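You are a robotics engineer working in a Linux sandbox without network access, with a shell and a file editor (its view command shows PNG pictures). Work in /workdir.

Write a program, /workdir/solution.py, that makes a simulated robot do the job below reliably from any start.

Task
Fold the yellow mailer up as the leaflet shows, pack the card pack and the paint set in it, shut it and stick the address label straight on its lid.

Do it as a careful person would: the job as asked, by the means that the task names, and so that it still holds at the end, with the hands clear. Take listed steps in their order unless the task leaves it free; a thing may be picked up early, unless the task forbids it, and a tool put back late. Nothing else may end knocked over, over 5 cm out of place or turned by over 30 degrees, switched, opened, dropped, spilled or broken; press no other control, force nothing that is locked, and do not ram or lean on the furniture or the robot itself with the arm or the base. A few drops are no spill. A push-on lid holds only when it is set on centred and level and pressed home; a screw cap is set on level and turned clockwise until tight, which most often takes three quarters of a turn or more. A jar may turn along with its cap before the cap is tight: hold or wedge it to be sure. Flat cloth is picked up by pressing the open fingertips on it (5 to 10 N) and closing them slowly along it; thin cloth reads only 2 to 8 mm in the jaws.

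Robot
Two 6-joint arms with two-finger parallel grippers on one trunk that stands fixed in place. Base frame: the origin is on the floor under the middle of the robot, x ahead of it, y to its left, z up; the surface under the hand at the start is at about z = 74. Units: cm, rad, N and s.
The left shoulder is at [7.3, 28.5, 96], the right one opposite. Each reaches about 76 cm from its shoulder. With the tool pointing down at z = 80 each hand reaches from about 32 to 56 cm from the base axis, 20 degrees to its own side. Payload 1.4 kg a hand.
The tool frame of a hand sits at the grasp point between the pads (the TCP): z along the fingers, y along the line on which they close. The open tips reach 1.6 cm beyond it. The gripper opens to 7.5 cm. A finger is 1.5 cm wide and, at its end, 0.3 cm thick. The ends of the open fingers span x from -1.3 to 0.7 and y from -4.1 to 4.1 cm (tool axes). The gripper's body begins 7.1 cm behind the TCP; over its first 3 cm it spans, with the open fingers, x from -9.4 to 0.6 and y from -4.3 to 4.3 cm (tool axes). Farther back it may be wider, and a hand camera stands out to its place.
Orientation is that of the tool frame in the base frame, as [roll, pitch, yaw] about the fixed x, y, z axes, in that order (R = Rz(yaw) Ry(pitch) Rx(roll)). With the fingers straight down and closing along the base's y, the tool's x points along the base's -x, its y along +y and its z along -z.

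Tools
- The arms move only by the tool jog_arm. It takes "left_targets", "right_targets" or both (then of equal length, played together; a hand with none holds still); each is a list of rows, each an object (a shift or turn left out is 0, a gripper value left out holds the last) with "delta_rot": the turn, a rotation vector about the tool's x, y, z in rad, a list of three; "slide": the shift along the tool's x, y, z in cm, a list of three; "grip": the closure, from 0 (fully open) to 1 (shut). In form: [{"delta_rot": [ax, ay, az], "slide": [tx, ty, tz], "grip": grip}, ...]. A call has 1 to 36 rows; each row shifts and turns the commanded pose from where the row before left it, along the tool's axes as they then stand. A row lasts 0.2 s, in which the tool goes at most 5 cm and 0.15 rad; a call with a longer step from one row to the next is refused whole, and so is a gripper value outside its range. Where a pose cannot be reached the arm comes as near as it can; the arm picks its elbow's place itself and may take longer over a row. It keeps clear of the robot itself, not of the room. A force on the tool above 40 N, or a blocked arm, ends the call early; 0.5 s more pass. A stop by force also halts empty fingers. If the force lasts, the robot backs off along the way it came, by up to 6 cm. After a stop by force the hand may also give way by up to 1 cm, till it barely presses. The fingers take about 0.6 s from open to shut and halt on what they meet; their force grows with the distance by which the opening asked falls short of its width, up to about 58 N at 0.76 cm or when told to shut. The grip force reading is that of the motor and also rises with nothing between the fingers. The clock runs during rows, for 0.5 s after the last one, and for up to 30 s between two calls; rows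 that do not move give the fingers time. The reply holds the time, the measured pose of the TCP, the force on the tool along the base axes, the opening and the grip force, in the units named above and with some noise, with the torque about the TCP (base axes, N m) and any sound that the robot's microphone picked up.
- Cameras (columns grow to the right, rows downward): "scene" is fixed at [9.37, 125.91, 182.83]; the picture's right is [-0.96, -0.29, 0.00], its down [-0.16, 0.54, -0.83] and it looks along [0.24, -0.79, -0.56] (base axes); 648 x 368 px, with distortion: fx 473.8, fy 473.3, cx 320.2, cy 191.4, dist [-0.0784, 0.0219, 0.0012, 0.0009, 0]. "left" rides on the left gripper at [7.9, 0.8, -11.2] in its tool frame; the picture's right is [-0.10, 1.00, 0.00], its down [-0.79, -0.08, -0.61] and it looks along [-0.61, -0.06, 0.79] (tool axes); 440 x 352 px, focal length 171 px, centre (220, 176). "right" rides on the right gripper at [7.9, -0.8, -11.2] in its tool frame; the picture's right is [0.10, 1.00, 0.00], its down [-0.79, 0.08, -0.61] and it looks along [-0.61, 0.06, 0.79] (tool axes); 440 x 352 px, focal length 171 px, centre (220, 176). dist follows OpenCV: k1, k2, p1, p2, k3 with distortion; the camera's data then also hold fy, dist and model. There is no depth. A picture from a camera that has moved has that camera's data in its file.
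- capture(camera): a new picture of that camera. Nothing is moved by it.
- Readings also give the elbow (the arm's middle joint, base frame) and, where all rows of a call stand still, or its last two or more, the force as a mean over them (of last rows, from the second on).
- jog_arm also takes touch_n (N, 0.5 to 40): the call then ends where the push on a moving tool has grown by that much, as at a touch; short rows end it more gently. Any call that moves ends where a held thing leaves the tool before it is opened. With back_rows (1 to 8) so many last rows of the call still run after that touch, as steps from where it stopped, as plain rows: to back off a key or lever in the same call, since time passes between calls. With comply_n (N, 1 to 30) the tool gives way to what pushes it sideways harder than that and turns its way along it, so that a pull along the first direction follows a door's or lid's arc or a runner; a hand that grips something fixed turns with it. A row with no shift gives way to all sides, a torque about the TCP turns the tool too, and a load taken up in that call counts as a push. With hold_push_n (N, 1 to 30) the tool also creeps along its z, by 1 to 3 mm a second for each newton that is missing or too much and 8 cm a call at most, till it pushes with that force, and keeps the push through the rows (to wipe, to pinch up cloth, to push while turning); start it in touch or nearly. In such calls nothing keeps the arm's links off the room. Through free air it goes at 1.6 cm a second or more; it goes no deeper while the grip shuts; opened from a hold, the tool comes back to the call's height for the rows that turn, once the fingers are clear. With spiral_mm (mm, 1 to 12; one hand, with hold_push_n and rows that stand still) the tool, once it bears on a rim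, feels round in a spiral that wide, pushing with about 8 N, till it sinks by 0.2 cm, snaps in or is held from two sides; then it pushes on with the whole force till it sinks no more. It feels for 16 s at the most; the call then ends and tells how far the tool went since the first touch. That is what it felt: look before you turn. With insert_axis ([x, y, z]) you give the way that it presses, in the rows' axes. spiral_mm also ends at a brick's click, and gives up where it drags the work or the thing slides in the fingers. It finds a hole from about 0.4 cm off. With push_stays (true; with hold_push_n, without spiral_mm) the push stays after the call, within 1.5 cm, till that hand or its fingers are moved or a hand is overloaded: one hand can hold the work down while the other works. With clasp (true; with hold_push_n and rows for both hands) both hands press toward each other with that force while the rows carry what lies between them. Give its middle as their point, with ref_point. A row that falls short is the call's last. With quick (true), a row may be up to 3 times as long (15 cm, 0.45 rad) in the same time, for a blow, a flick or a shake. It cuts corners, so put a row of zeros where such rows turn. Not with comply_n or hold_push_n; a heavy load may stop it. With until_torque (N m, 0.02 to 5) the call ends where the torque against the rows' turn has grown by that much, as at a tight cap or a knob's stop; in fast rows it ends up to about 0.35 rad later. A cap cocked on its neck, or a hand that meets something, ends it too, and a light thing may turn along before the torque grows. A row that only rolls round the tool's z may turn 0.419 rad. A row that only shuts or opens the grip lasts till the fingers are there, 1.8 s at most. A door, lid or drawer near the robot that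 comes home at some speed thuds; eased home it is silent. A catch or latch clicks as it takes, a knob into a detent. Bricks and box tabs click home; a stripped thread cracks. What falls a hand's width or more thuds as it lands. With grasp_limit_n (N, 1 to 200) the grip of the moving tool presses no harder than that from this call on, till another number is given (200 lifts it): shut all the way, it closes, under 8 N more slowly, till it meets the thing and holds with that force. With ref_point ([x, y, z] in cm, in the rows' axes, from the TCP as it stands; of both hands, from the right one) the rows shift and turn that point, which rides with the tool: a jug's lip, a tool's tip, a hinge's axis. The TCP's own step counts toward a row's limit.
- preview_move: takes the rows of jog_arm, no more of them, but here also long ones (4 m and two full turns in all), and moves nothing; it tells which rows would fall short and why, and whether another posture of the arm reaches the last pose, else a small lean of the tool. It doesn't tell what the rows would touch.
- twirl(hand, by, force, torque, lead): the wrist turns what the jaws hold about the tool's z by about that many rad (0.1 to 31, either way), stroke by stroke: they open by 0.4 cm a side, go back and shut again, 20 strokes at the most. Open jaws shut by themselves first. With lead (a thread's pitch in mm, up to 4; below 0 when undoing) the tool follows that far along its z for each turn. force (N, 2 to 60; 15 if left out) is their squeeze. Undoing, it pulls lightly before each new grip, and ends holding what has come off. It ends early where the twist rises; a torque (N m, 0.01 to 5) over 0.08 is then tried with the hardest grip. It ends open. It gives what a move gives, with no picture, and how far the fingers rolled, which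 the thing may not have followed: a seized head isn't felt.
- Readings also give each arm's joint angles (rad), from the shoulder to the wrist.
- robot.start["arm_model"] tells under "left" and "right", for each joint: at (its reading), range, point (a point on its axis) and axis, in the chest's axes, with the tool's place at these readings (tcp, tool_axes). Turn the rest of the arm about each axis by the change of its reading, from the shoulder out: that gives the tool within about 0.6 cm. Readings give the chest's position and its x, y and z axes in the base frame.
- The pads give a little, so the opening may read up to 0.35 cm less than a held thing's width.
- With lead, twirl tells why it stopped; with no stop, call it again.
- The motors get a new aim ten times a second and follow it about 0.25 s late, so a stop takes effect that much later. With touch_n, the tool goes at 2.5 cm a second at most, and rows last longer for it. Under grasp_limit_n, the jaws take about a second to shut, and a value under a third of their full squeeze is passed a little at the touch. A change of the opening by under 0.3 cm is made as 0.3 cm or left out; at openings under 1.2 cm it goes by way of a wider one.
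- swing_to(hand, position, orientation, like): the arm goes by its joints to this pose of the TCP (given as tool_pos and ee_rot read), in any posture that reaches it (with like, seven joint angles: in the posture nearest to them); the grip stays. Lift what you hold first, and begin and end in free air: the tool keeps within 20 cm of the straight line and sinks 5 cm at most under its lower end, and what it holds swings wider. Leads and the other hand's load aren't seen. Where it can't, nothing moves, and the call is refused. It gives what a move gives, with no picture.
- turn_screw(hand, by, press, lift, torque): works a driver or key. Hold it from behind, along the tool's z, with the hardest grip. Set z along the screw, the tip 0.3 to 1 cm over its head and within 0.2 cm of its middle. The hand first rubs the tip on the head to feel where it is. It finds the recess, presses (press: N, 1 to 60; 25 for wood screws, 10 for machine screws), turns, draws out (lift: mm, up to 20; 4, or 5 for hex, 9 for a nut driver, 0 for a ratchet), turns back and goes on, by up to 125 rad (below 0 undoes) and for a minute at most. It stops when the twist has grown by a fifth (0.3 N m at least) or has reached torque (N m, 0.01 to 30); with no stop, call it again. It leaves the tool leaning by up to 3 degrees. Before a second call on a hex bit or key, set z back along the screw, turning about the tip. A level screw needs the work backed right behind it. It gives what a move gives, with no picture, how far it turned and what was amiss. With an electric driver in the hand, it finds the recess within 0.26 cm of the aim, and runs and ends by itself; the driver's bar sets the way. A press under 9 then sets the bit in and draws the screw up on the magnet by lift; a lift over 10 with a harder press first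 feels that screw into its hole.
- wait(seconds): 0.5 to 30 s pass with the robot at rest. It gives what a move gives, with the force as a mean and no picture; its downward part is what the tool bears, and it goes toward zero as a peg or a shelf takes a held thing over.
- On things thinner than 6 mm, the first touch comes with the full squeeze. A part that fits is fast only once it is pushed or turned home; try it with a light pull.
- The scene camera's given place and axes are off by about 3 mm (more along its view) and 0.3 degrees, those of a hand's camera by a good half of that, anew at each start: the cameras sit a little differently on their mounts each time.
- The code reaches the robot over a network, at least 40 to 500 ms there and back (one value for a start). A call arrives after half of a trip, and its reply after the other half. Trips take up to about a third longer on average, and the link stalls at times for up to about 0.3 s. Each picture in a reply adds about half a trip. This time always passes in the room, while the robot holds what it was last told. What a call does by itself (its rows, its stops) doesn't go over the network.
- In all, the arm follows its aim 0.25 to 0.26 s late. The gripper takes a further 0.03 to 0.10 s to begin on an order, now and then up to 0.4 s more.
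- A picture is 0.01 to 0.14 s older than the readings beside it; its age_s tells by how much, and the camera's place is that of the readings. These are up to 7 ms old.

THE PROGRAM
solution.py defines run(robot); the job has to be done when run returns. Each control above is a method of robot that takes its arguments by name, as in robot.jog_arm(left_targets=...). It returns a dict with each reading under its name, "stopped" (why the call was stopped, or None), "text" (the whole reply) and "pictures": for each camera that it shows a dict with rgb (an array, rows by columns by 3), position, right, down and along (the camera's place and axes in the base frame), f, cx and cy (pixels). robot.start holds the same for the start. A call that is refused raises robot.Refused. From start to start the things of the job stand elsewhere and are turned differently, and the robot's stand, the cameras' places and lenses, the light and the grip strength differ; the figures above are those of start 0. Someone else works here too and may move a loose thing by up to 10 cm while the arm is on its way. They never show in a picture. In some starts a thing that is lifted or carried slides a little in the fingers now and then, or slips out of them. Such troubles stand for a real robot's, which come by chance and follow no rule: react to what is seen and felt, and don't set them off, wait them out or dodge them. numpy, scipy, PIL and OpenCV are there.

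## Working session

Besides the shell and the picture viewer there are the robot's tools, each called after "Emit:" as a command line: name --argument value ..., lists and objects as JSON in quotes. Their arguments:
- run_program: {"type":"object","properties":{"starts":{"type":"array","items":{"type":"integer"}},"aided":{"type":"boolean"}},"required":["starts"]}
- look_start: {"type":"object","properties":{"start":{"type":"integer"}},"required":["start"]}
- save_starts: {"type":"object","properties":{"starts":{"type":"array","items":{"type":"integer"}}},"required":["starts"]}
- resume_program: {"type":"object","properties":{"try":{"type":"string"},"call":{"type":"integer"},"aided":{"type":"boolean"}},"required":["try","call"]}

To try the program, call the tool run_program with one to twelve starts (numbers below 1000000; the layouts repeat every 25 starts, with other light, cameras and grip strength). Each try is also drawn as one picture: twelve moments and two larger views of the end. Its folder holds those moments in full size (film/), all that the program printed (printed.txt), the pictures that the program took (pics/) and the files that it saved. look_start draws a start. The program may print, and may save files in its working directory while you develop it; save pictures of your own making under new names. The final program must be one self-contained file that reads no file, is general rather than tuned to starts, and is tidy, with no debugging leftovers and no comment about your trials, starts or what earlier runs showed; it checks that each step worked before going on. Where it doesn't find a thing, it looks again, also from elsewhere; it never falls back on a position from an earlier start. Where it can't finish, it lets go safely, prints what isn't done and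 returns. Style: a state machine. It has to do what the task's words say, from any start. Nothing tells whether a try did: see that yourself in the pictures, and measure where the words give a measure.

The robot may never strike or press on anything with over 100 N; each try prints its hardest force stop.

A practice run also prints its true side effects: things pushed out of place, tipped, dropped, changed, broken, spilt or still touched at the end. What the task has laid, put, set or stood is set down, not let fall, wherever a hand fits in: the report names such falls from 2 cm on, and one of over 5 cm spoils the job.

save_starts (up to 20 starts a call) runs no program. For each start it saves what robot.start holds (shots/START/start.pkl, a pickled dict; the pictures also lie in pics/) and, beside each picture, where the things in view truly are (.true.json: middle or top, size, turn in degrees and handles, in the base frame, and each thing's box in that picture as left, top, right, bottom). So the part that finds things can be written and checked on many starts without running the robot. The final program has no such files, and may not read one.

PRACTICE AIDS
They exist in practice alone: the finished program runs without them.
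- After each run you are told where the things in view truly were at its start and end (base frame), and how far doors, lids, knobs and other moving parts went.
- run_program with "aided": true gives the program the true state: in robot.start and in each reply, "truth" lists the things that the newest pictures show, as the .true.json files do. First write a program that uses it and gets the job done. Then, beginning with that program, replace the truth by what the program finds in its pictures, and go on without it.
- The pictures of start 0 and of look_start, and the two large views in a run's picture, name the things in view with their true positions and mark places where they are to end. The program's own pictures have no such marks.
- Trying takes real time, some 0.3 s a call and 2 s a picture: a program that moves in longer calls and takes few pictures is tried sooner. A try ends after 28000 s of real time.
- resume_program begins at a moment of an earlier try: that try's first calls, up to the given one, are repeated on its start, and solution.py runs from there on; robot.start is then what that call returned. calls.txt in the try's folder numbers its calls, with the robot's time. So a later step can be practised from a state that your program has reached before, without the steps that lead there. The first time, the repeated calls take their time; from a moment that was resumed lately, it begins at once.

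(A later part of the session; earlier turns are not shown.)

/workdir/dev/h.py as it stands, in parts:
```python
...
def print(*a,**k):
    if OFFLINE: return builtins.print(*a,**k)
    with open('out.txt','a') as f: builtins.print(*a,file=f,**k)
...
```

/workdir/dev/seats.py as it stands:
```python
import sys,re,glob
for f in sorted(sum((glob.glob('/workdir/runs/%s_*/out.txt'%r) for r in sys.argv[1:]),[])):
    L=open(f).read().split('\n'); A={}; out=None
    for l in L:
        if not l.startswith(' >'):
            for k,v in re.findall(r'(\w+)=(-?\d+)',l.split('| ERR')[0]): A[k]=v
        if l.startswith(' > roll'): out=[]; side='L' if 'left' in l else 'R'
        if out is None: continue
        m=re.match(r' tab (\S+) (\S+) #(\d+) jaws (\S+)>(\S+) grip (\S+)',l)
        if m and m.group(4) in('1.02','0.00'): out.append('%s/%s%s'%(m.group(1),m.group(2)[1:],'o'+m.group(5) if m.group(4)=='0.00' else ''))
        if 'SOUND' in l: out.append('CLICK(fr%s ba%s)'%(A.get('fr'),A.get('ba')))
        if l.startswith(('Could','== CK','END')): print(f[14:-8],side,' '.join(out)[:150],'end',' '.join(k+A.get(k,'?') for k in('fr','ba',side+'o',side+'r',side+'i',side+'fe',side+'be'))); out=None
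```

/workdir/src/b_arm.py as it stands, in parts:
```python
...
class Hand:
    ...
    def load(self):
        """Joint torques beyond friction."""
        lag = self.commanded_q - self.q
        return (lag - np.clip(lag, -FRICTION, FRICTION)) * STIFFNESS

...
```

```bash
cd /workdir/dev; cat > ag2.py <<'E'
import pickle,numpy as np
rows=pickle.load(open('/tmp/ag.pkl','rb'))
out=[]
for n,(s,a),tilt,r in rows:
    S=r.sum(0); fit=S[0]/(S[1]+60); prec=(S[3]+50)/(S[2]+50); spill=S[4]/(S[5]+50)
    pv=((r[:,3]+100)/(r[:,2]+100)).min()
    far=r[r[:,6]>7].sum(0); ff=far[0]/(far[1]+60)
    out.append((n,s,a,tilt,fit,ff,prec,pv,spill,r[:,6].min()))
bad=[o for o in out if o[1]>1.5 or o[2]>.12 or o[3]>4]
good=[o for o in out if o not in bad]
G=np.array([o[4:] for o in good]); print(len(good),'quantiles fit farfit prec minprec spill near'); print(np.quantile(G,[0,.002,.01,.05,.5,.95,.99,1],axis=0).round(2))
print('bad')
for o in bad: print('%s d%.1f a%.2f t%.0f fit %.2f far %.2f prec %.2f min %.2f spill %.2f near %.0f'%o)
print('good w/ low prec')
for o in sorted(good,key=lambda o:o[6])[:14]: print('%s d%.1f a%.2f t%.0f fit %.2f far %.2f prec %.2f min %.2f spill %.2f near %.0f'%o)
print('good w/ low farfit')
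for o in sorted(good,key=lambda o:o[5])[:10]: print('%s d%.1f a%.2f t%.0f fit %.2f far %.2f prec %.2f min %.2f spill %.2f near %.0f'%o)
E
python3 ag2.py | cut -c1-130 | head -90
```

```text
2170 quantiles fit farfit prec minprec spill near
[[-6.300e-01 -6.200e-01  7.800e-01  3.800e-01  0.000e+00  2.770e+00]
 [-5.700e-01 -5.800e-01  7.900e-01  6.600e-01  0.000e+00  3.020e+00]
 [-4.100e-01 -4.000e-01  8.400e-01  8.100e-01  0.000e+00  3.320e+00]
 [-4.000e-02 -3.000e-02  8.800e-01  8.500e-01  0.000e+00  3.840e+00]
 [ 3.600e-01  3.800e-01  9.600e-01  9.200e-01  1.000e-02  1.090e+01]
 [ 5.900e-01  6.000e-01  9.800e-01  9.700e-01  5.000e-02  3.015e+01]
 [ 6.600e-01  6.700e-01  9.800e-01  9.800e-01  1.400e-01  3.700e+01]
 [ 7.000e-01  7.000e-01  9.900e-01  9.900e-01  3.000e-01  3.936e+01]]
bad
075_start76/look_0626 d23.2 a0.80 t12 fit -0.82 far -0.82 prec 0.31 min 0.19 spill 0.35 near 37
075_start76/look_0628 d23.2 a0.80 t12 fit -0.82 far -0.82 prec 0.31 min 0.19 spill 0.35 near 37
075_start76/look_0630 d23.3 a0.80 t12 fit -0.83 far -0.83 prec 0.31 min 0.19 spill 0.35 near 37
075_start76/look_0632 d23.3 a0.80 t11 fit -0.83 far -0.83 prec 0.31 min 0.19 spill 0.35 near 37
075_start76/look_0634 d23.3 a0.80 t11 fit -0.83 far -0.83 prec 0.31 min 0.19 spill 0.35 near 37
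075_start76/look_0636 d23.3 a0.80 t11 fit -0.83 far -0.83 prec 0.31 min 0.20 spill 0.35 near 37
075_start78/look_0692 d21.1 a1.13 t19 fit -0.81 far -0.81 prec 0.27 min 0.18 spill 0.33 near 38
075_start78/look_0694 d21.2 a1.13 t19 fit -0.81 far -0.81 prec 0.27 min 0.18 spill 0.33 near 38
075_start78/look_0696 d21.2 a1.13 t19 fit -0.81 far -0.81 prec 0.27 min 0.18 spill 0.33 near 38
075_start78/look_0698 d21.2 a1.13 t19 fit -0.81 far -0.81 prec 0.27 min 0.18 spill 0.33 near 38
075_start78/look_0700 d21.2 a1.13 t19 fit -0.81 far -0.81 prec 0.27 min 0.18 spill 0.33 near 38
075_start78/look_0702 d21.2 a1.13 t19 fit -0.81 far -0.81 prec 0.27 min 0.18 spill 0.33 near 38
075_start86/look_0851 d3.7 a0.21 t0 fit -0.57 far -0.57 prec 0.82 min 0.65 spill 0.55 near 10
075_start86/look_0889 d2.2 a0.20 t0 fit -0.19 far -0.19 prec 0.89 min 0.79 spill 0.25 near 8
076_start90/look_0486 d29.9 a0.65 t28 fit -0.66 far -0.66 prec 0.45 min 0.06 spill 0.50 near 30
076_start90/look_0488 d29.9 a0.65 t28 fit -0.66 far -0.66 prec 0.44 min 0.06 spill 0.50 near 30
076_start90/look_0490 d29.9 a0.65 t28 fit -0.66 far -0.66 prec 0.44 min 0.06 spill 0.51 near 30
076_start90/look_0492 d29.9 a0.65 t28 fit -0.66 far -0.66 prec 0.44 min 0.06 spill 0.50 near 30
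076_start90/look_0494 d29.9 a0.65 t27 fit -0.65 far -0.65 prec 0.44 min 0.06 spill 0.51 near 30
good w/ low prec
076_start84/look_0830 d0.2 a0.01 t0 fit 0.59 far 0.59 prec 0.78 min 0.82 spill 0.00 near 37
076_start92/look_0851 d0.4 a0.04 t0 fit 0.58 far 0.58 prec 0.78 min 0.80 spill 0.00 near 37
076_start80/look_0799 d0.3 a0.01 t0 fit 0.51 far 0.51 prec 0.78 min 0.81 spill 0.00 near 36
075_start77/look_0649 d1.1 a0.02 t0 fit -0.27 far -0.27 prec 0.79 min 0.38 spill 0.04 near 8
076_start93/look_0751 d0.3 a0.01 t0 fit 0.54 far 0.54 prec 0.79 min 0.79 spill 0.00 near 38
075_start77/look_0748 d0.2 a0.01 t0 fit 0.62 far 0.62 prec 0.79 min 0.80 spill 0.00 near 36
075_start77/look_0644 d0.5 a0.03 t0 fit -0.13 far -0.13 prec 0.79 min 0.58 spill 0.01 near 9
075_start83/look_0704 d0.1 a0.01 t0 fit 0.64 far 0.64 prec 0.80 min 0.82 spill 0.00 near 38
075_start74/look_0634 d0.1 a0.01 t0 fit 0.68 far 0.68 prec 0.80 min 0.81 spill 0.00 near 39
076_start91/look_0845 d0.2 a0.01 t0 fit 0.57 far 0.57 prec 0.81 min 0.81 spill 0.00 near 36
075_start74/look_0672 d0.2 a0.00 t0 fit 0.62 far 0.62 prec 0.81 min 0.84 spill 0.00 near 38
075_start83/look_0668 d0.1 a0.00 t0 fit 0.66 far 0.66 prec 0.81 min 0.81 spill 0.00 near 38
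076_start92/look_0848 d0.0 a0.02 t0 fit 0.69 far 0.69 prec 0.82 min 0.83 spill 0.00 near 36
076_start93/look_0601 d0.3 a0.00 t0 fit 0.42 far 0.42 prec 0.82 min 0.82 spill 0.00 near 30
good w/ low farfit
076_start89/look_0832 d0.5 a0.02 t0 fit -0.59 far -0.62 prec 0.95 min 0.92 spill 0.04 near 7
076_start95/look_0648 d0.4 a0.01 t0 fit -0.62 far -0.62 prec 0.95 min 0.94 spill 0.06 near 7
076_start91/look_0680 d0.5 a0.02 t0 fit -0.63 far -0.61 prec 0.96 min 0.94 spill 0.12 near 7
076_start89/look_0845 d0.5 a0.02 t0 fit -0.55 far -0.59 prec 0.95 min 0.92 spill 0.04 near 7
076_start80/look_0627 d0.4 a0.02 t0 fit -0.58 far -0.58 prec 0.96 min 0.94 spill 0.04 near 7
076_start93/look_0629 d0.2 a0.01 t0 fit -0.57 far -0.57 prec 0.95 min 0.93 spill 0.07 near 7
076_start88/look_0682 d0.3 a0.01 t0 fit -0.54 far -0.54 prec 0.94 min 0.92 spill 0.12 near 8
076_start91/look_0693 d0.3 a0.00 t0 fit -0.55 far -0.53 prec 0.96 min 0.94 spill 0.10 near 7
076_start93/look_0642 d0.2 a0.01 t0 fit -0.52 far -0.52 prec 0.96 min 0.94 spill 0.05 near 7
075_start83/look_0438 d0.6 a0.04 t0 fit -0.52 far -0.52 prec 0.93 min 0.93 spill 0.04 near 8
```

```bash
cd /workdir; cat dev/seat; python3 dev/seats.py 076 | cut -c1-220; W=170 dev/part 076_start90 "CK.*roll the first" | head -150
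```

```text
#!/bin/bash
# seat run nth : log of the nth roll, short
awk -v N=$2 '/^ > roll a side/{n++} n==N{print; if(/^Could|^== CK|^END/)exit}' /workdir/runs/$1/out.txt | sed -E 's/ F \[([-0-9]+) +([-0-9]+) +([-0-9]+) *\]/ F\1,\2,\3/; s/ lag[0-9./]+//; s/ [0-9]+s / /; s/ [0-9.]+° F/ F/; s/ t0//; s/\|box/b/' | cut -c1-135
076_start80 L 8.55/.41 8.70/.34o0.87 8.55/.32 8.71/.30o0.87 8.56/.33 8.70/.31o0.87 8.50/.32 8.69/.31o0.87 8.69/.32 CLICK(fr82 ba83) end fr82 ba90 Lo90 Lr86 Li94 Lfe90 Lbe90
076_start80 R 8.54/.32 8.71/.26o0.87 CLICK(fr90 ba87) end fr90 ba89 Ro90 Rr88 Ri91 Rfe90 Rbe90
076_start84 L 8.59/.32 8.70/.30o0.84 8.52/.32 8.70/.33o0.84 8.68/.34 8.70/.31o0.86 8.69/.35 8.70/.31o0.88 8.69/.31 CLICK(fr86 ba92) end fr86 ba90 Lo90 Lr86 Li95 Lfe90 Lbe90
076_start84 R 8.54/.32 8.71/.26o0.86 CLICK(fr90 ba88) end fr90 ba89 Ro90 Rr88 Ri91 Rfe90 Rbe90
076_start85 L 8.64/.40 8.70/.34o0.85 8.64/.33 8.70/.30o0.85 8.56/.32 CLICK(fr85 ba92) end fr85 ba90 Lo90 Lr84 Li96 Lfe90 Lbe90
076_start85 R 8.26/.32 CLICK(fr90 ba89) end fr90 ba89 Ro90 Rr80 Ri99 Rfe90 Rbe90
076_start87 L 8.51/.32 8.70/.31o0.86 8.49/.32 8.69/.31o0.86 8.69/.33 CLICK(fr82 ba92) end fr82 ba90 Lo90 Lr90 Li90 Lfe90 Lbe90
076_start87 R 8.56/.32 8.69/.25o0.86 CLICK(fr90 ba89) end fr90 ba89 Ro90 Rr87 Ri93 Rfe90 Rbe90
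076_start88 L 8.51/.44 8.69/.34o0.88 8.69/.34 8.70/.30o0.88 8.53/.32 8.70/.31o0.86 8.70/.33 8.70/.31o0.86 8.69/.34 8.70/.29o0.84 CLICK(fr83 ba83) end fr83 ba90 Lo90 Lr90 Li91 Lfe90 Lbe90
076_start88 R 8.54/.32 8.71/.22o0.86 CLICK(fr90 ba89) end fr90 ba89 Ro90 Rr89 Ri91 Rfe90 Rbe90
076_start89 L 8.65/.34 8.70/.31o0.90 8.63/.32 8.70/.30o0.90 8.71/.32 8.70/.33o0.86 8.69/.32 8.70/.31o0.92 8.67/.32 8.70/.30o0.86 8.69/.32 8.71/.26o0.88 CLICK(fr83 b end fr88 ba84 Lo90 Lr85 Li96 Lfe90 Lbe90
076_start89 R 8.47/.32 8.69/.29o0.86 CLICK(fr90 ba88) end fr90 ba89 Ro90 Rr88 Ri91 Rfe90 Rbe90
076_start90 R 8.68/.32 8.70/.31o0.90 8.55/.32 8.70/.32o0.90 8.50/.32 8.70/.31o0.87 8.55/.32 8.70/.30o0.90 8.67/.35 8.70/.32o0.90 8.69/.32 8.70/.30o0.90 end fr84 ba92 Ro89 Rr71 Ri109 Rfe90 Rbe90
076_start91 L 8.63/.34 8.70/.31o0.88 8.60/.33 8.71/.30o0.86 8.58/.32 8.70/.32o0.88 8.70/.31 8.70/.30o0.86 CLICK(fr84 ba84) end fr84 ba90 Lo90 Lr82 Li98 Lfe90 Lbe90
076_start91 R 8.60/.33 CLICK(fr90 ba88) end fr90 ba89 Ro90 Rr80 Ri99 Rfe90 Rbe90
076_start92 R 8.69/.40 8.69/.38o0.90 8.68/.35 8.70/.34o0.88 8.66/.32 8.70/.29o0.90 8.70/.33 8.71/.30o0.88 8.70/.33 8.70/.30o0.88 8.69/.32 8.70/.30o0.90 end fr84 ba92 Ro89 Rr69 Ri104 Rfe91 Rbe91
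076_start92 R 8.59/.33 8.71/.30o0.86 8.54/.32 CLICK(fr84 ba83) end fr84 ba90 Ro90 Rr90 Ri91 Rfe90 Rbe90
076_start92 L 8.55/.32 CLICK(fr90 ba88) end fr90 ba89 Lo90 Lr81 Li98 Lfe90 Lbe90
076_start93 L 8.70/.40 8.70/.40o0.87 8.62/.32 8.71/.30o0.85 8.54/.32 8.70/.30o0.89 8.62/.32 8.70/.30o0.87 8.67/.32 CLICK(fr84 ba92) end fr84 ba90 Lo90 Lr92 Li88 Lfe90 Lbe90
076_start93 R 8.46/.32 8.70/.25o0.85 CLICK(fr90 ba89) end fr90 ba89 Ro90 Rr87 Ri92 Rfe90 Rbe90
076_start94 R 8.45/.47 8.70/.36o0.88 8.70/.33 8.71/.30o0.88 CLICK(fr84 ba92) end fr84 ba90 Ro90 Rr90 Ri90 Rfe90 Rbe90
076_start94 L  end fr90 ba87 Lo45 Lr-2 Li20 Lfe91 Lbe90
076_start94 L  end fr90 ba87 Lo44 Lr-2 Li20 Lfe91 Lbe90
076_start94 L  end fr90 ba87 Lo43 Lr-2 Li20 Lfe91 Lbe90
076_start94 L  end fr90 ba88 Lo42 Lr-2 Li20 Lfe91 Lbe90
076_start94 L 8.66/.31 CLICK(fr90 ba88) end fr90 ba89 Lo90 Lr80 Li100 Lfe90 Lbe90
076_start95 L 8.69/.38 8.70/.33o0.90 8.69/.33 8.70/.31o0.90 8.69/.36 8.70/.35o0.90 8.70/.33 8.70/.30o0.86 8.69/.33 CLICK(fr84 ba83) end fr84 ba90 Lo90 Lr91 Li90 Lfe90 Lbe90
076_start95 R 8.60/.32 CLICK(fr90 ba89) end fr90 ba89 Ro90 Rr80 Ri99 Rfe90 Rbe90
== CK 343 roll the first side wall over t=561 Lfe=-11 fr=84 Ri=16 Rfe=88 Ro=46 Li=68 Lbe=66 Rbe=90 ba=92
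#344 l [-10.1 3.7 3.6] F-2,-2,9 o0.22 ba=84 b 0.0 0.5 -0.1 3° 
 > roll a side wall right (28, 50) cost 2.6 k0 trunk/cam:0.4 j3:5.2
#345 r [21.2 -1.9 8.6] F-0,-0,2 o1.09 b 0.0 0.5 -0.1 3° 
 LOOK #347 fit 0.20 off -0.27 0.16 -0.7° | fr=84 ba=84 Ro=46 Ri=16 Lfe=-11 Lbe=67 Li=68 | ERR Lfe 1>-19(-11) ?Lfe12 
#348 r [17.5 0.4 6.5] F1,-2,1 o1.40 
#349 r [15.2 0.5 7.5] F-0,2,-2 o3.98 Ri=26 Rr=0 Ro=58 
#350 r [11.4 0.5 6.9] F1,-1,3 o4.48 Rr=4 Ri=52 Ro=76 
#351 r [10.3 0.5 6.5] F-0,-1,3 o4.51 Ri=64 Ro=82 
#352 r [9.1 0.5 5.9] F1,-1,4 o4.51 Rr=7 Ro=90 Ri=74 Rfe=90 
#353 r [8.6 0.5 5.3] F1,0,-0 o4.51 Rr=10 Ri=89 
#354 r [8.2 0.5 4.8] F1,0,0 o4.73 Ri=98 
#355 r [8.2 0.4 4.4] F3,0,2 o3.89 Ri=114 b 0.3 -0.3 -0.1 0° 
#356 r [8.3 0.4 4 ] F4,-2,1 o3.14 Ri=130 b 0.3 -0.3 -0.1 0° 
#357 r [8.6 0.9 3.9] F3,-2,2 o2.63 Ri=138 b 0.4 0.0 -0.1 1° 
#359 l [-9.6 3.3 3.5] F-1,2,5 o0.22 Ri=132 Lbe=64 Rr=21 b 0.6 0.1 0.0 3° 
#359 r [8.9 1.4 3.8] F1,-0,0 o2.27 b 0.6 0.1 0.0 3° stopped in row 2 (right hand): the held thing left the tool; the commanded 
#360 r [8.8 1.4 3.8] F7,-7,4 o2.30 b 0.6 0.1 -0.1 3° 
#361 r [9.4 1.4 3.6] F4,-2,9 o0.87 Ri=123 Rr=57 b 0.6 0.1 -0.1 3° 
 tab 7.83 0.58 #362 jaws 1.50>1.51 grip 2 Fz 5 Rr=48 
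#363 l [-9.7 2.8 3.3] F-1,4,10 o0.22 Rr=50 b 0.6 0.1 0.0 3° 
#364 r [9.2 1 2.8] F2,-1,1 o1.71 Rr=46 b 0.6 0.1 0.0 3° 
#365 r [8.5 3.3 2.2] F2,-4,7 o3.39 Ri=116 Rr=39 ba=92 b 0.5 0.1 -0.1 4° 
 tab 6.31 1.10 #366 jaws 3.40>3.39 grip 1 Fz 8  
#367 r [8.5 3.3 2.3] F1,-4,16 o3.39 b 0.5 0.1 -0.1 4° 
#368 r [8.5 3.3 2.3] F-2,-2,20 o3.39 Ri=109 Rr=47 b 0.5 0.1 -0.1 4° 
#369 r [8.9 2.9 1.6] F-1,-3,27 o3.39 Ri=101 Ro=89 Rr=57 b 0.5 0.1 -0.1 4° 
#371 r [8.6 3.4 2 ] F1,-5,8 o3.39 Ri=90 Rr=67 b 0.5 0.1 -0.1 4° 
 tab 8.68 0.32 #372 jaws 1.02>1.06 grip 4 Fz 8 Ri=111 Rr=69 
#373 r [9.3 3.6 2 ] F2,-2,14 o1.06 b 0.5 0.2 -0.1 4° 
#374 r [9.2 3.6 2.1] F3,-4,23 o1.06 b 0.5 0.2 -0.1 4° 
#375 r [9.5 3.4 1.7] F2,-3,27 o1.06 b 0.5 0.2 -0.1 4° 
 tab 8.70 0.31 #377 jaws 0.00>0.90 grip 48 Fz 30  
 tab 7.93 0.32 #379 jaws 1.60>1.68 grip 3 Fz 27 Ri=100 Rr=72 
#381 r [9.1 3.6 2 ] F-3,-0,6 o1.65 b 0.5 0.2 -0.1 4° 
#382 r [8.3 3.3 2.1] F2,-1,7 o3.47 Ri=97 Rr=60 b 0.5 0.2 -0.1 4° 
 tab 6.32 0.91 #383 jaws 3.40>3.47 grip 0 Fz 5  
#384 r [8.3 3.4 2.1] F2,-3,14 o3.47 Ri=92 Rr=65 b 0.5 0.2 -0.1 4° 
#385 r [8.4 3.5 2 ] F1,-4,22 o3.47 Ri=81 Rr=77 b 0.4 0.2 -0.1 4° 
#386 r [8.7 3.1 1.5] F0,-3,27 o3.47 b 0.4 0.2 -0.1 4° 
#387 r [8.9 3.1 1.5] F0,-0,29 o3.47 b 0.4 0.2 -0.1 4° 
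#389 r [8.4 3.5 2 ] F-2,-2,3 o3.44 Rr=74 b 0.4 0.2 -0.1 4° 
 tab 8.55 0.32 #390 jaws 1.02>1.15 grip 4 Fz 4 Ri=110 Rr=69 
#392 l [-9.8 2.9 3.3] F-1,-1,16 o0.22 Ri=112 Lbe=66 b 0.3 0.2 0.0 4° 
#392 r [9.2 3.5 1.9] F1,0,1 o0.90 b 0.3 0.2 0.0 4° stopped in row 1 (right hand): the held thing left the tool; the commanded 
#393 r [9 3.4 2 ] F2,-1,11 o0.90 b 0.3 0.2 -0.1 4° 
#394 r [9 3.4 2.1] F2,-3,17 o0.90 b 0.3 0.2 -0.1 4° 
#395 r [9.4 3.2 1.7] F2,-3,27 o0.90 b 0.3 0.2 -0.1 4° 
#396 r [9.3 3.1 1.6] F5,-3,30 o0.90 b 0.3 0.2 -0.1 4° 
 tab 8.70 0.32 #398 jaws 0.00>0.90 grip 38 Fz 31  
 tab 7.89 0.32 #400 jaws 1.60>1.65 grip 3 Fz 31 Ri=100 Rr=73 
#402 r [8.9 3.5 1.9] F1,1,3 o1.65 b 0.3 0.2 -0.1 4° 
#403 r [9 3.8 1.8] F-0,-1,7 o3.39 Ri=98 Rr=67 b 0.3 0.2 -0.1 4° 
 tab 7.12 0.54 #404 jaws 3.40>3.39 grip 0 Fz 6  
#405 r [9 3.7 1.8] F2,-2,15 o3.39 Ri=95 Rr=70 b 0.3 0.2 -0.1 4° 
#406 r [8.9 3.8 1.9] F1,-2,22 o3.39 Ri=91 Rr=75 b 0.3 0.2 -0.1 4° 
#407 r [9.3 3.5 1.5] F1,-2,25 o3.39 b 0.3 0.2 -0.1 4° 
#408 r [9.3 3.5 1.4] F0,-2,33 o3.39 b 0.3 0.2 -0.1 4° 
#410 r [9.1 3.9 1.8] F2,-4,6 o3.39 b 0.3 0.2 -0.1 4° 
 tab 8.50 0.32 #411 jaws 1.02>1.12 grip 6 Fz 8 Ri=109 Rr=69 
#412 r [9.1 4 1.9] F-1,-5,14 o1.09 b 0.3 0.2 -0.1 4° 
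#413 r [9.1 4 2 ] F2,-9,23 o1.12 b 0.3 0.2 -0.1 4° 
#414 r [9.4 3.7 1.5] F1,-4,29 o1.09 b 0.3 0.2 -0.1 4° 
#415 r [9.4 3.6 1.5] F2,-5,34 o1.12 b 0.3 0.2 -0.1 4° 
 tab 8.70 0.31 #417 jaws 0.00>0.87 grip 50 Fz 35  
 tab 8.54 0.31 #419 jaws 1.60>1.60 grip 0 Fz 35  
#421 r [9 4.1 1.9] F-0,-3,9 o1.60 b 0.3 0.3 -0.1 4° 
#422 r [8.5 2.9 1.9] F2,-2,6 o3.42 Ri=104 Rr=68 b 0.3 0.3 -0.1 4° 
 tab 7.60 0.42 #423 jaws 3.40>3.42 grip 0 Fz 6 Ri=102 
#424 r [8.4 2.9 1.9] F2,-3,16 o3.42 Ri=95 Rr=72 b 0.3 0.3 -0.1 4° 
#425 r [8.5 3.1 2 ] F0,-3,22 o3.42 Ri=93 b 0.3 0.3 -0.1 4° 
#426 r [9 2.7 1.4] F0,-5,30 o3.42 Ri=91 Rr=74 b 0.3 0.3 -0.1 4° 
#427 r [9 2.7 1.5] F0,-2,32 o3.42 Ri=89 b 0.3 0.3 -0.1 4° 
#429 r [8.7 3.3 1.8] F-1,-1,3 o3.42 Ri=87 b 0.3 0.3 -0.1 4° 
 tab 8.55 0.32 #430 jaws 1.02>1.09 grip 4 Fz 4 Ri=109 Rr=69 
#431 r [9.2 3.4 1.9] F-3,1,11 o1.09 b 0.3 0.3 -0.1 4° 
#432 r [9.1 3.3 2 ] F-1,3,12 o1.06 b 0.3 0.3 -0.1 4° 
#433 r [9.2 3.1 1.9] F-2,4,20 o1.04 b 0.3 0.3 -0.1 4° 
#434 r [9.5 3 1.6] F-3,1,26 o1.04 b 0.3 0.3 -0.1 4° 
 tab 8.70 0.30 #436 jaws 0.00>0.90 grip 48 Fz 26  
 tab 8.54 0.31 #438 jaws 1.60>1.57 grip 0 Fz 27  
#440 r [9.1 3.4 2 ] F-1,0,1 o1.60 Ri=106 b 0.3 0.3 -0.1 4° 
#441 r [8.5 3.9 1.9] F1,-2,8 o3.47 Ri=93 Rr=67 b 0.3 0.3 -0.1 4° 
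 tab 6.59 0.69 #442 jaws 3.40>3.44 grip 1 Fz 7  
#443 r [8.5 4 1.9] F-0,-3,15 o3.44 Ri=90 Rr=70 b 0.3 0.3 -0.1 4° 
#444 r [8.5 4 1.9] F1,-4,23 o3.44 Ri=87 Rr=74 b 0.3 0.3 -0.1 4° 
#445 r [8.8 3.6 1.4] F0,-2,28 o3.44 b 0.3 0.3 -0.1 4° 
#446 r [8.8 3.7 1.5] F-1,-1,33 o3.44 b 0.3 0.3 -0.1 4° 
#448 r [8.6 4.1 1.9] F-1,1,-2 o3.44 Ri=86 b 0.3 0.3 -0.1 4° 
#450 l [-9.8 3 3.3] F-2,1,12 o0.22 Ri=114 Rr=66 b 0.4 0.4 -0.1 4° 
 tab 8.67 0.35 #450 jaws 1.02>1.06 grip 1 Fz 0  
#451 r [9.2 4.3 1.9] F1,-1,11 o1.09 Ri=111 Rr=69 b 0.4 0.4 -0.1 4° 
#452 r [9.2 4.3 2 ] F5,-4,18 o0.90 b 0.4 0.4 -0.1 4° 
#453 r [9.2 4.2 1.9] F4,-2,24 o0.90 b 0.4 0.4 -0.1 4° 
#454 r [9.5 3.9 1.5] F3,-4,31 o0.90 b 0.4 0.4 -0.1 4° 
 tab 8.70 0.32 #456 jaws 0.00>0.90 grip 50 Fz 31  
 tab 7.94 0.32 #458 jaws 1.60>1.62 grip 2 Fz 32 Ri=101 Rr=72 
#460 r [9 4.3 1.8] F0,-2,4 o1.65 b 0.4 0.4 -0.1 4° 
#461 r [9 2.4 1.9] F1,-0,6 o3.39 Ri=97 Rr=66 b 0.4 0.4 -0.1 4° 
 tab 6.91 0.60 #462 jaws 3.40>3.39 grip 1 Fz 6  
#463 r [8.9 2.4 1.9] F1,-2,13 o3.39 Ri=94 Rr=70 b 0.4 0.4 -0.1 4° 
#464 r [9 2.5 1.9] F1,-2,22 o3.39 Ri=89 Rr=75 b 0.4 0.4 -0.1 4° 
#465 r [9.3 2.1 1.5] F1,0,28 o3.39 b 0.4 0.4 -0.1 4° 
#466 r [9.3 2.1 1.5] F0,0,34 o3.39 b 0.4 0.4 -0.1 4° 
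#468 r [9 2.6 2 ] F-3,0,1 o3.39 b 0.4 0.4 -0.1 4° 
 tab 8.69 0.32 #469 jaws 1.02>1.01 grip 4 Fz 3 Ri=111 Rr=69 
#470 r [9.3 2.6 2 ] F-0,1,10 o1.01 b 0.4 0.4 -0.1 4° 
#471 r [9.1 2.5 2 ] F1,1,18 o1.04 b 0.4 0.4 -0.1 4° 
#472 r [9.4 2.3 1.8] F2,-1,25 o1.04 b 0.4 0.4 -0.1 4° 
#473 r [9.6 2.2 1.6] F0,1,30 o1.04 b 0.4 0.4 -0.1 4° 
 tab 8.70 0.30 #475 jaws 0.00>0.90 grip 50 Fz 29 Ri=109 Rr=71 
 tab 8.54 0.31 #477 jaws 1.60>1.60 grip 0 Fz 30  
#479 r [9.2 2.7 2 ] F-1,-1,2 o1.60 b 0.4 0.4 -0.1 4° 
Could not roll the first side wall over: the tabs do not click.
```

```bash
cd /workdir; dev/seat 076_start88 2 | sed -n 12,45p; echo; dev/seat 076_start80 2 | sed -n 14,40p;  python3 dev/seats.py 075 | cut -c1-200
```

```text
075_start72 L 8.69/.32 8.70/.31o0.92 8.69/.32 8.71/.21o0.92 CLICK(fr84 ba84) end fr88 ba90 Lo90 Lr88 Li92 Lfe90 Lbe90
075_start72 R 8.38/.32 8.70/.30o0.85 8.52/.32 8.70/.30o0.85 CLICK(fr91 ba90) end fr91 ba89 Ro90 Rr87 Ri92 Rfe90 Rbe90
075_start73 L 8.64/.36 8.71/.31o0.86 8.63/.36 CLICK(fr83 ba84) end fr88 ba90 Lo90 Lr81 Li100 Lfe90 Lbe90
075_start73 R 8.58/.32 CLICK(fr90 ba89) end fr90 ba89 Ro90 Rr79 Ri100 Rfe90 Rbe90
075_start74 R 8.69/.31 8.70/.30o0.88 8.69/.31 CLICK(fr84 ba91) end fr88 ba91 Ro90 Rr79 Ri101 Rfe90 Rbe90
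075_start74 L 8.62/.31 CLICK(fr88 ba90) end fr88 ba90 Lo90 Lr80 Li100 Lfe90 Lbe90
075_start75 L 8.61/.40 8.70/.31o0.87 8.69/.33 8.70/.30o0.87 8.70/.35 CLICK(fr83 ba91) end fr88 ba90 Lo90 Lr90 Li90 Lfe90 Lbe90
075_start75 R 8.66/.31 CLICK(fr91 ba89) end fr91 ba89 Ro90 Rr79 Ri100 Rfe90 Rbe90
075_start76 L 8.59/.39 8.70/.30o0.87 8.65/.32 8.70/.30o0.85 8.55/.32 8.70/.31o0.87 8.61/.32 CLICK(fr84 ba84) end fr88 ba90 Lo90 Lr80 Li101 Lfe90 Lbe90
075_start76 R 8.53/.32 8.70/.30o0.85 CLICK(fr89 ba89) end fr89 ba89 Ro90 Rr86 Ri94 Rfe90 Rbe90
075_start77 L 8.69/.38 8.71/.32o0.89 8.70/.33 8.70/.30o0.89 8.70/.36 8.71/.30o0.90 8.69/.33 CLICK(fr83 ba92) end fr88 ba90 Lo90 Lr84 Li96 Lfe90 Lbe90
075_start77 R 8.51/.32 8.70/.24o0.85 CLICK(fr89 ba88) end fr89 ba89 Ro90 Rr85 Ri94 Rfe90 Rbe90
075_start78 L 8.56/.42 8.70/.33o0.87 8.55/.32 8.70/.30o0.87 8.58/.37 CLICK(fr84 ba83) end fr88 ba90 Lo90 Lr78 Li102 Lfe90 Lbe90
075_start78 R 8.47/.32 8.70/.29o0.87 8.53/.32 CLICK(fr87 ba87) end fr89 ba89 Ro90 Rr78 Ri101 Rfe90 Rbe90
075_start79 L 8.52/.44 8.69/.31o0.86 8.67/.32 8.70/.30o0.86 8.51/.31 CLICK(fr84 ba92) end fr88 ba91 Lo90 Lr87 Li94 Lfe90 Lbe90
075_start79 R 8.60/.32 CLICK(fr90 ba90) end fr90 ba90 Ro90 Rr81 Ri98 Rfe90 Rbe90
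075_start81 L 8.48/.32 8.70/.30o0.87 CLICK(fr84 ba92) end fr88 ba90 Lo90 Lr86 Li94 Lfe90 Lbe90
075_start82 L 8.57/.35 8.70/.31o0.88 8.63/.32 8.70/.30o0.86 8.64/.32 8.70/.30o0.88 8.33/.34 CLICK(fr84 ba92) end fr88 ba90 Lo90 Lr80 Li100 Lfe90 Lbe90
075_start82 R 8.58/.32 CLICK(fr89 ba89) end fr89 ba89 Ro90 Rr86 Ri94 Rfe90 Rbe90
075_start83 R 8.69/.32 CLICK(fr84 ba86) end fr88 ba86 Ro89 Rr82 Ri98 Rfe90 Rbe90
075_start83 L 8.60/.32 CLICK(fr90 ba87) end fr90 ba89 Lo90 Lr79 Li100 Lfe90 Lbe90
075_start86 L 8.32/.37 8.70/.32o0.86 8.63/.32 CLICK(fr84 ba81) end fr84 ba90 Lo90 Lr78 Li102 Lfe90 Lbe90
075_start86 R 8.61/.30 CLICK(fr88 ba89) end fr87 ba89 Ro90 Rr80 Ri99 Rfe90 Rbe90
```

```bash
cd /workdir; sed -n 1,135p src/a_geo.py
```

```text
from collections import Counter, namedtuple
from contextlib import suppress
from copy import deepcopy
from functools import cached_property, partial
from itertools import product

import cv2
import numpy as np
from scipy.ndimage import grey_erosion, map_coordinates
from scipy.optimize import least_squares
from scipy.spatial.distance import cdist
from scipy.spatial.transform import Rotation

# ---------------------------------------------------------------- geometry

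X, Y, Z = np.eye(3)
TABLE = 74.0


def vec(*values):
    return np.array(values, float)


def unit(v):
    return np.asarray(v, float) / np.linalg.norm(v)


def sind(deg):
    return np.sin(np.radians(deg))


def cosd(deg):
    return np.cos(np.radians(deg))


def wrap(deg, period=360):
    return (deg + period / 2) % period - period / 2


def turn(axis, deg):
    """Rotation matrix about an axis."""
    x, y, z = unit(axis)
    K = np.array([[0, -z, y], [z, 0, -x], [-y, x, 0]])
    return np.eye(3) + sind(deg) * K + (1 - cosd(deg)) * K @ K


def rot(axis, angle):
    """Rotation matrices about a coordinate axis (0, 1 or 2), for any array of angles."""
    i, j = (axis + 1) % 3, (axis + 2) % 3
    R = np.zeros(np.shape(angle) + (3, 3))
    R[..., axis, axis] = 1
    R[..., i, i] = R[..., j, j] = np.cos(angle)
    R[..., j, i] = np.sin(angle)
    R[..., i, j] = -R[..., j, i]
    return R


def pose(R=None, p=(0, 0, 0)):
    M = np.zeros(np.shape(p)[:-1] + (4, 4))
    M[..., :3, :3] = np.eye(3) if R is None else R
    M[..., :3, 3], M[..., 3, 3] = p, 1
    return M


def flat_pose(x, y, yaw, z=TABLE):
    return pose(rot(2, np.radians(yaw)), np.stack([x, y, z + 0 * x], -1))


def yaw_of(M):
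    return np.degrees(np.arctan2(M[1, 0], M[0, 0]))


def twist(x):
    """Pose from a rotation vector and a shift."""
    return pose(Rotation.from_rotvec(x[:3]).as_matrix(), x[3:6])


def inv(M):
    return pose(M[:3, :3].T, -M[:3, :3].T @ M[:3, 3])


def apply(M, points):
    """Move points by a pose, or sets of points by a stack of poses."""
    shift = M[:3, 3] if M.ndim == 2 else M[..., None, :3, 3]
    return np.asarray(points, float) @ M[..., :3, :3].swapaxes(-1, -2) + shift


def shifted(M, by):
    return pose(None, by) @ M


def back_off(M, by):
    return M @ pose(None, (0, 0, -by))


def rotvec(R):
    return Rotation.from_matrix(R).as_rotvec()


def camera_of(picture):
    return pose(np.column_stack([picture['right'], picture['down'], picture['along']]), picture['position'])


def distance(A, B):
    """Shift (cm) and turn (rad) between two poses."""
    cosine = (np.sum(A[:3, :3] * B[:3, :3]) - 1) / 2
    return np.linalg.norm(A[:3, 3] - B[:3, 3]), np.arccos(np.clip(cosine, -1, 1))


def blend(A, B, t):
    step = rotvec(A[:3, :3].T @ B[:3, :3])
    return pose(A[:3, :3] @ Rotation.from_rotvec(step * t).as_matrix(),
                A[:3, 3] * (1 - t) + B[:3, 3] * t)


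def aim(z, x):
    """Tool orientation with the fingers along z and the camera side toward x."""
    z = unit(z)
    x = unit(x - z * np.dot(x, z))
    return np.column_stack([x, np.cross(z, x), z])


def tip_at(R, point, side=0.0):
    """Tool pose with a fingertip, `side` cm off the middle, at a point."""
    return pose(R, np.asarray(point, float) - R @ vec(0, side, TIP))


# ---------------------------------------------------------------- arm model

TIP = 1.6
OPEN = 7.5
LIMITS = np.array([[-2.58, 3.02], [-1.536, 2.06], [0.035, 3.054],
                   [-1.536, 1.536], [0.035, 3.107], [-2.06, 2.06]])
STIFFNESS = vec(80, 80, 80, 10, 10, 10)
FRICTION = np.radians([0.15, 0.5, 0.35, 0.3, 0.28, 0.33])
```

```bash
cd /workdir; sed -n '/mailer model/,$p' src/a_geo.py | head -90; grep -n "tab" dev/h.py | cut -c1-330; W=130 dev/part 076_start88 "CK.*roll the second" | tail -22
```

```text
86:    s_=-hand.side; o_,m_,i_=(A.get((n,s_),np.nan) for n in('outer','rim','inner')); tab=' tab %.2f %.2f '%(9.32+6.12*cosd(o_)+.67*cosd(o_+m_)+6.19*cosd(o_+m_+i_),.15+6.12*sind(o_)+.67*sind(o_+m_)+6.19*sind(o_+m_+i_)-.15*abs(cosd(o_+m_+i_)))
87:    print(tab+'#%d jaws %.2f>%.2f grip %.0f Fz %.0f'%(sp.n,o,hand.opening,r[hand.name+'_finger_force'],r[hand.name+'_wrist_force'][2]),' '.join('%s=%.0f'%(short(n),v) for n,v in ch.items()),(r['stopped'] or '')[:70])
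#573 r [8.4 1.3 3.8] F1,-2,2 o2.20 b 0.2 0.4 0.0 1° 
#574 r [8.9 1.3 3.6] F1,1,6 o0.90 Ri=126 Rr=51 b 0.2 0.4 -0.1 1° 
#575 r [8.7 1.2 3.6] F-2,2,0 o1.82 Rr=38 Rbe=90 b 0.2 0.4 0.0 1° 
#576 r [8.7 3.2 2.1] F-1,-4,9 o3.44 Ri=122 b 0.2 0.4 -0.1 1° 
 tab 6.75 0.97 #577 jaws 3.40>3.44 grip 1 Fz 8  
#578 r [8.7 3.3 2.2] F-1,-4,17 o3.42 Ro=89 Ri=112 Rr=48 b 0.2 0.4 -0.1 1° 
#579 r [8.5 3.4 2.1] F-3,-3,22 o3.40 Ri=90 Rr=70 b 0.2 0.4 -0.1 1° 
#580 r [8.5 3.1 1.6] F-2,-3,26 o3.40 Ri=72 Rr=90 b 0.2 0.4 -0.1 1° 
#582 r [8.5 3.3 1.7] F-1,-3,4 o3.44 Rr=86 b 0.2 0.4 -0.1 1° 
 tab 8.54 0.32 #583 jaws 1.02>1.04 grip 2 Fz 4 Ri=109 Rr=69 
#584 r [8.9 3.5 2 ] F0,-2,14 o1.04 b 0.1 0.4 -0.1 1° 
#585 r [8.9 3.5 2 ] F1,-4,22 o1.04 b 0.1 0.4 -0.1 1° 
#586 r [8.9 3.3 1.7] F2,-5,30 o1.04 b 0.1 0.4 -0.1 1° 
 tab 8.71 0.22 #588 jaws 0.00>0.86 grip 42 Fz 26 Ri=102 Li=88 Rr=78 ba=89 
  SOUND #590 heard: click, click
 tab 8.70 0.08 #590 jaws 1.60>1.56 grip 0 Fz 26 Ri=91 Rr=90 
#592 r [8.8 3.5 1.7] F-0,-4,6 o1.56 b 0.1 0.5 -0.1 1° 
#593 l [-8.9 1.5 8.7] F-2,0,-0 o2.96 b 0.1 0.5 -0.1 1° 
#594 r [9 3.4 1.7] F1,-3,16 o1.26 b 0.1 0.5 -0.1 1° 
#595 r [9.2 1.2 9.3] F0,-0,-2 o2.96 b 0.3 0.3 -0.1 2° 
 LOOK #597 fit 0.13 0.10 off -0.14 0.17 -0.1° |  | ERR  
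== CK 597 make room to pack t=1120 Rfe=90 fr=90 Ro=90 Rr=89 Ri=91 Lfe=90 Rbe=90 Li=88 ba=89 Lo=90 Lbe=90 Lr=91
```

```bash
cd /workdir; ls runs/076_start90 | head -5; ls runs/076_start90/pics | wc -l; ls runs/076_start90/pics | sed -n '300,312p'; ls runs/076_start90/film; sed -n 1,100p dev/h.py | cut -c1-260
```

```text
cal_0023.pkl
cal_0060.pkl
calls.txt
ck_0.pkl
ck_115.pkl
252
00_0s.png
01_22s.png
02_51s.png
03_99s.png
04_142s.png
05_180s.png
06_226s.png
07_279s.png
08_353s.png
09_489s.png
10_605s.png
11_741s.png


# ======================= dev harness
import builtins, os, pickle, sys, types
np.set_printoptions(precision=2, suppress=True, linewidth=170)
OFFLINE='/runs/' not in os.getcwd()
START=0 if OFFLINE else int(os.getcwd().split('start')[-1]); VAR=START//25
def print(*a,**k):
    if OFFLINE: return builtins.print(*a,**k)
    with open('out.txt','a') as f: builtins.print(*a,file=f,**k)
TN={'front wall':'front','back wall':'back','lid':'lid','tuck flap':'tuck'}
for _s,_w in((1,'right'),(-1,'left')):
    for _a,_b in(('front ear','front ear'),('back ear','back ear'),('lid wing','wing'),('outer wall','outer'),('wall top','rim'),('inner wall','inner')): TN[_w+' '+_a]=(_b,_s)
def short(n): return n[:2] if isinstance(n,str) else 'LR'[n[1]>0]+''.join(w[0] for w in n[0].split())
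def show_angles(A): return ' '.join('%s=%.0f'%(short(n),v) for n,v in A.items() if abs(v)>1.4)
class Spy:
    "counts calls, keeps the newest truth, logs"
    def __init__(s,robot,n=0):
        s.robot=robot; s.n=n; s.start=robot.start; s.Refused=robot.Refused; s.truth={}; s.job=None; s.fresh={}; s.time=0; s.note(robot.start)
    def note(s,r):
        s.last=r; s.time=r.get('time',s.time); s.fresh={t['name']:t for t in r.get('truth',[])}; s.truth.update(s.fresh); s.stamp={**s.__dict__.get('stamp',{}),**dict.fromkeys(s.fresh,s.n)}
    def __getattr__(s,name):
        f=getattr(s.robot,name)
        def g(**k):
            r=f(**k); s.n+=1; s.note(r)
            for l in r['text'].split('\n'):
                if any(w in l for w in ('lick','sound','thud','heard')): print('  SOUND #%d'%s.n,l[:100])
            return r
        return g
    def angles(s,fresh=False): return {TN[n[14:]]:t['now'] for n,t in (s.fresh if fresh else s.truth).items() if 'now' in t and n[14:] in TN}
    def mailer(s):
        t=s.truth['yellow mailer']; m=Mailer(flat_pose(*t['centre'][:2],t['yaw']),s.angles())
        P=[(TN[n[14:]],u['centre']) for n,u in s.fresh.items() if 'now' in u]
        if len(P)>3 and t['tilt']<2:
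            c=lambda n:np.r_[(PANELS[n][3].min(0)+PANELS[n][3].max(0))/2,.15]
            L=np.array([apply(inv(m.place)@m.frames[NAMES.index(n)],c(n)) for n,_ in P])[:,:2]; W=np.array([p for _,p in P])[:,:2]
            L=L-L.mean(0); W=W-W.mean(0); yaw=np.degrees(np.arctan2((L[:,0]*W[:,1]-L[:,1]*W[:,0]).sum(),(L*W).sum()))
            m=m.but({'place':flat_pose(*t['centre'][:2],t['yaw']+np.clip(wrap(yaw-t['yaw']),-.5,.5))})
        return m
_play=Arms.play
VERBOSE=True; OBS=True
def _logged(self,paths,**o):
    stop=_play(self,paths,**o); sp=self.robot; r=sp.last
    if VERBOSE or stop:
        B=self.mailer.place; out='#%d %.0fs'%(sp.n,sp.time)
        for h in paths:
            M=h.pose; W=paths[h][-1].pose
            out+=' %s %s miss %s %.1f° F %s o%.2f'%(h.name[0],apply(inv(B)@M,(0,0,TIP)).round(1),(B[:3,:3].T@(apply(M,(0,0,TIP))-apply(W,(0,0,TIP)))).round(2),np.degrees(distance(M,W)[1]),(B[:3,:3].T@r[h.name+'_wrist_force']).round(),h.opening)
            d=distance(h.commanded,h.read)
            if d[0]>3: out+=' lag%.1f/%.2f'%d
        extra=[l for l in r['text'].split('\n') if not l.startswith(('left','right','chest','time','truth','stopped')) or 'short' in l]
        A=sp.angles(True); old=getattr(self,'_shown',{}); ch={n:v for n,v in A.items() if abs(v-old.get(n,0))>1.5}; self._shown={**old,**ch}
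        out+=' '+' '.join('%s=%.0f'%(short(n),v) for n,v in ch.items())
        t=sp.fresh.get('yellow mailer')
        if t:
            D=inv(B)@getattr(self,'G',np.eye(4))@flat_pose(*t['centre'][:2],t['yaw'],t['centre'][2]-.15)
            if np.linalg.norm(D[:3,3])>.35 or abs(yaw_of(D))>1.5 or t['tilt']>1: out+=' |box %.1f %.1f %.1f %.0f° t%.0f'%(*D[:3,3],yaw_of(D),t['tilt'])
        print(' '.join(out.split()).replace(' miss ',' m').replace('. ',' ').replace('.]',']').replace('[ ','['),(stop or '')[:75])
    return stop
Arms.play=_logged
def _register():
    m=types.ModuleType('sol'); sys.modules['sol']=m
    for k,v in list(globals().items()):
        if isinstance(v,type) and v.__module__ in(__name__,'sol'): v.__module__='sol'; setattr(m,k,v)
def checkpoint(job,tag=''):
    if OFFLINE: return
    _register(); sp=job.robot; keep=job.views; job.robot=None; job.views=job.views[-2:]
    pickle.dump((job,sp.truth,tag),open('ck_%d.pkl'%sp.n,'wb')); job.robot=sp; job.views=keep
    print('== CK %d %s t=%.0f'%(sp.n,tag,sp.time),show_angles(sp.angles()))
def restore(robot,run,n):
    _register(); job,tr,tag=pickle.load(open('/workdir/runs/%s/ck_%d.pkl'%(run,n),'rb')); job.robot=Spy(robot,n); job.robot.truth={**tr,**job.robot.truth}; return job,tag
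def next_variant():
    "successive runs take successive entries of dev/queue"
    q=open('/workdir/dev/queue').read().split(); open('/workdir/dev/queue','w').write(' '.join(q[1:])); print('VARIANT',q[0]); return q[0]

_wait=Arms.wait
def _lw(self,seconds):
    _wait(self,seconds); r=self.robot.last
    if not OFFLINE and (r['stopped'] or 'measured' in r['text'] or 'back' in r['text'].split('truth')[0]): print(' WAITSTOP #%d'%self.robot.n,r['stopped'],'|',' '.join(l for l in r['text'].split('\n') if not l.startswith(('left','right','chest','time','truth')
Arms.wait=_lw
_jaws=Arms.jaws
def _lj(self,hand,o,**k):
    _jaws(self,hand,o,**k); sp=self.robot; r=sp.last
    if OFFLINE: return
    A=sp.angles(True); old=getattr(self,'_shown',{}); ch={n:v for n,v in A.items() if abs(v-old.get(n,0))>1.5}; self._shown={**old,**ch}
    s_=-hand.side; o_,m_,i_=(A.get((n,s_),np.nan) for n in('outer','rim','inner')); tab=' tab %.2f %.2f '%(9.32+6.12*cosd(o_)+.67*cosd(o_+m_)+6.19*cosd(o_+m_+i_),.15+6.12*sind(o_)+.67*sind(o_+m_)+6.19*sind(o_+m_+i_)-.15*abs(cosd(o_+m_+i_)))
    print(tab+'#%d jaws %.2f>%.2f grip %.0f Fz %.0f'%(sp.n,o,hand.opening,r[hand.name+'_finger_force'],r[hand.name+'_wrist_force'][2]),' '.join('%s=%.0f'%(short(n),v) for n,v in ch.items()),(r['stopped'] or '')[:70])
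Arms.jaws=_lj
```

```bash
cd /workdir; ls runs/076_start90/pics | grep png | tail -32 | tr '\n' ' '; python3 - <<'E'
import cv2,numpy as np
a=cv2.imread('/workdir/runs/076_start90/film/10_605s.png'); print(a.shape)
E
sed -n '/^CARD/,/^class Mailer/p' src/a_geo.py
```

```text
301_left.png 302_right.png 306_left.png 307_right.png 309_left.png 310_right.png 322_left.png 323_right.png 327_left.png 328_right.png 338_left.png 339_right.png 351_left.png 352_right.png 354_left.png 355_right.png 366_left.png 367_right.png 369_left.png 370_right.png 387_left.png 388_right.png 531_left.png 532_right.png 533_left.png 534_right.png 535_left.png 536_right.png 537_left.png 538_right.png 539_left.png 540_right.png (400, 640, 3)
CARD = 0.3


def mirrored(half):
    return half + [(-x, y) for x, y in half[::-1]]


def mailer_panels():
    """name: (parent, middle of the crease, direction away from it, outline)."""
    panels = {
        'base': (None, (0, 0), (0, 1), mirrored([(9.32, -5.91), (9.32, 5.91)])),
        'front': ('base', (0, -5.91), (0, -1), mirrored([(8.99, -11.95), (8.99, -5.91)])),
        'back': ('base', (0, 5.91), (0, 1), mirrored([(8.99, 5.91), (8.99, 11.97)])),
        'lid': ('back', (0, 11.97), (0, 1), mirrored([(8.22, 11.97), (8.22, 23.46)])),
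        'tuck': ('lid', (0, 23.46), (0, 1), mirrored(
            [(7.75, 23.46), (7.75, 27), (7.5, 27.9), (6.7, 28.65), (5.6, 28.95)]))}
    ear = [(8.99, 6.15), (14.5, 6.15), (14.5, 10.15), (12.3, 11.65), (8.99, 11.85)]
    pairs = {
        'front ear': ('front', (8.99, -9), [(x, -y) for x, y in ear[::-1]]),
        'back ear': ('back', (8.99, 9), ear),
        'wing': ('lid', (8.22, 18.5), [(8.22, 12.05), (9.5, 12.6), (11, 13.7), (12.4, 15.5), (13.4, 17.1),
                                       (13.45, 19), (13.3, 21.1), (8.22, 22.9)]),
        'outer': ('base', (9.32, 0), [(9.32, -5.95), (15.44, -5.95), (15.44, 5.95), (9.32, 5.95)]),
        'rim': ('outer', (15.44, 0), [(15.44, -5.65), (16.11, -5.65), (16.11, 5.65), (15.44, 5.65)]),
        'inner': ('rim', (16.11, 0), [(16.11, -5.65), (22, -5.35), (22, 5.35), (16.11, 5.65)])}
    for s in (1, -1):
        for name, (parent, (x, y), outline) in pairs.items():
            panels[name, s] = ((parent, s) if parent in pairs else parent, (s * x, y), (s, 0),
                               [(s * a, b) for a, b in outline[::s]])
    return {name: (parent, vec(*crease, CARD / 2), vec(*away, 0), np.array(outline, float))
            for name, (parent, crease, away, outline) in panels.items()}


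PANELS = mailer_panels()
NAMES = list(PANELS)
CREASES = np.array([pose(np.column_stack([np.cross(away, Z), away, Z]), crease) for _, crease, away, _ in PANELS.values()])
UNCREASE = np.linalg.inv(CREASES)


def edge_lines(outline):
    """Outward normal and offset of each edge of a convex outline, padded to ten."""
    along = np.roll(outline, -1, 0) - outline
    normals = along[:, ::-1] * (1, -1) / np.linalg.norm(along, axis=1)[:, None]
    return np.resize(np.c_[normals, -np.sum(outline * normals, 1)], (10, 3))


EDGE_LINES = np.array([edge_lines(panel[3]) for panel in PANELS.values()])


def beside_panels(local, which=slice(None)):
    """How far points, given in each panel's own frame, lie outside its outline."""
    return (EDGE_LINES[which, :, :2] @ local[..., :2].swapaxes(-1, -2) + EDGE_LINES[which, :, 2:]).max(-2)


def in_frames(frames, points):
    """Points in the frame of each panel."""
    return (points[..., None, :, :] - frames[..., None, :3, 3]) @ frames[..., :3, :3]


def panel_gaps(frames, centres, which=slice(None)):
    """Distance of each panel (rows) from each point (columns)."""
    local = in_frames(frames, centres)
    return np.hypot(np.maximum(beside_panels(local, which), 0), local[..., 2] - CARD / 2) - CARD / 2


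def kind(name):
    return name if isinstance(name, str) else name[0]


class Mailer:
```

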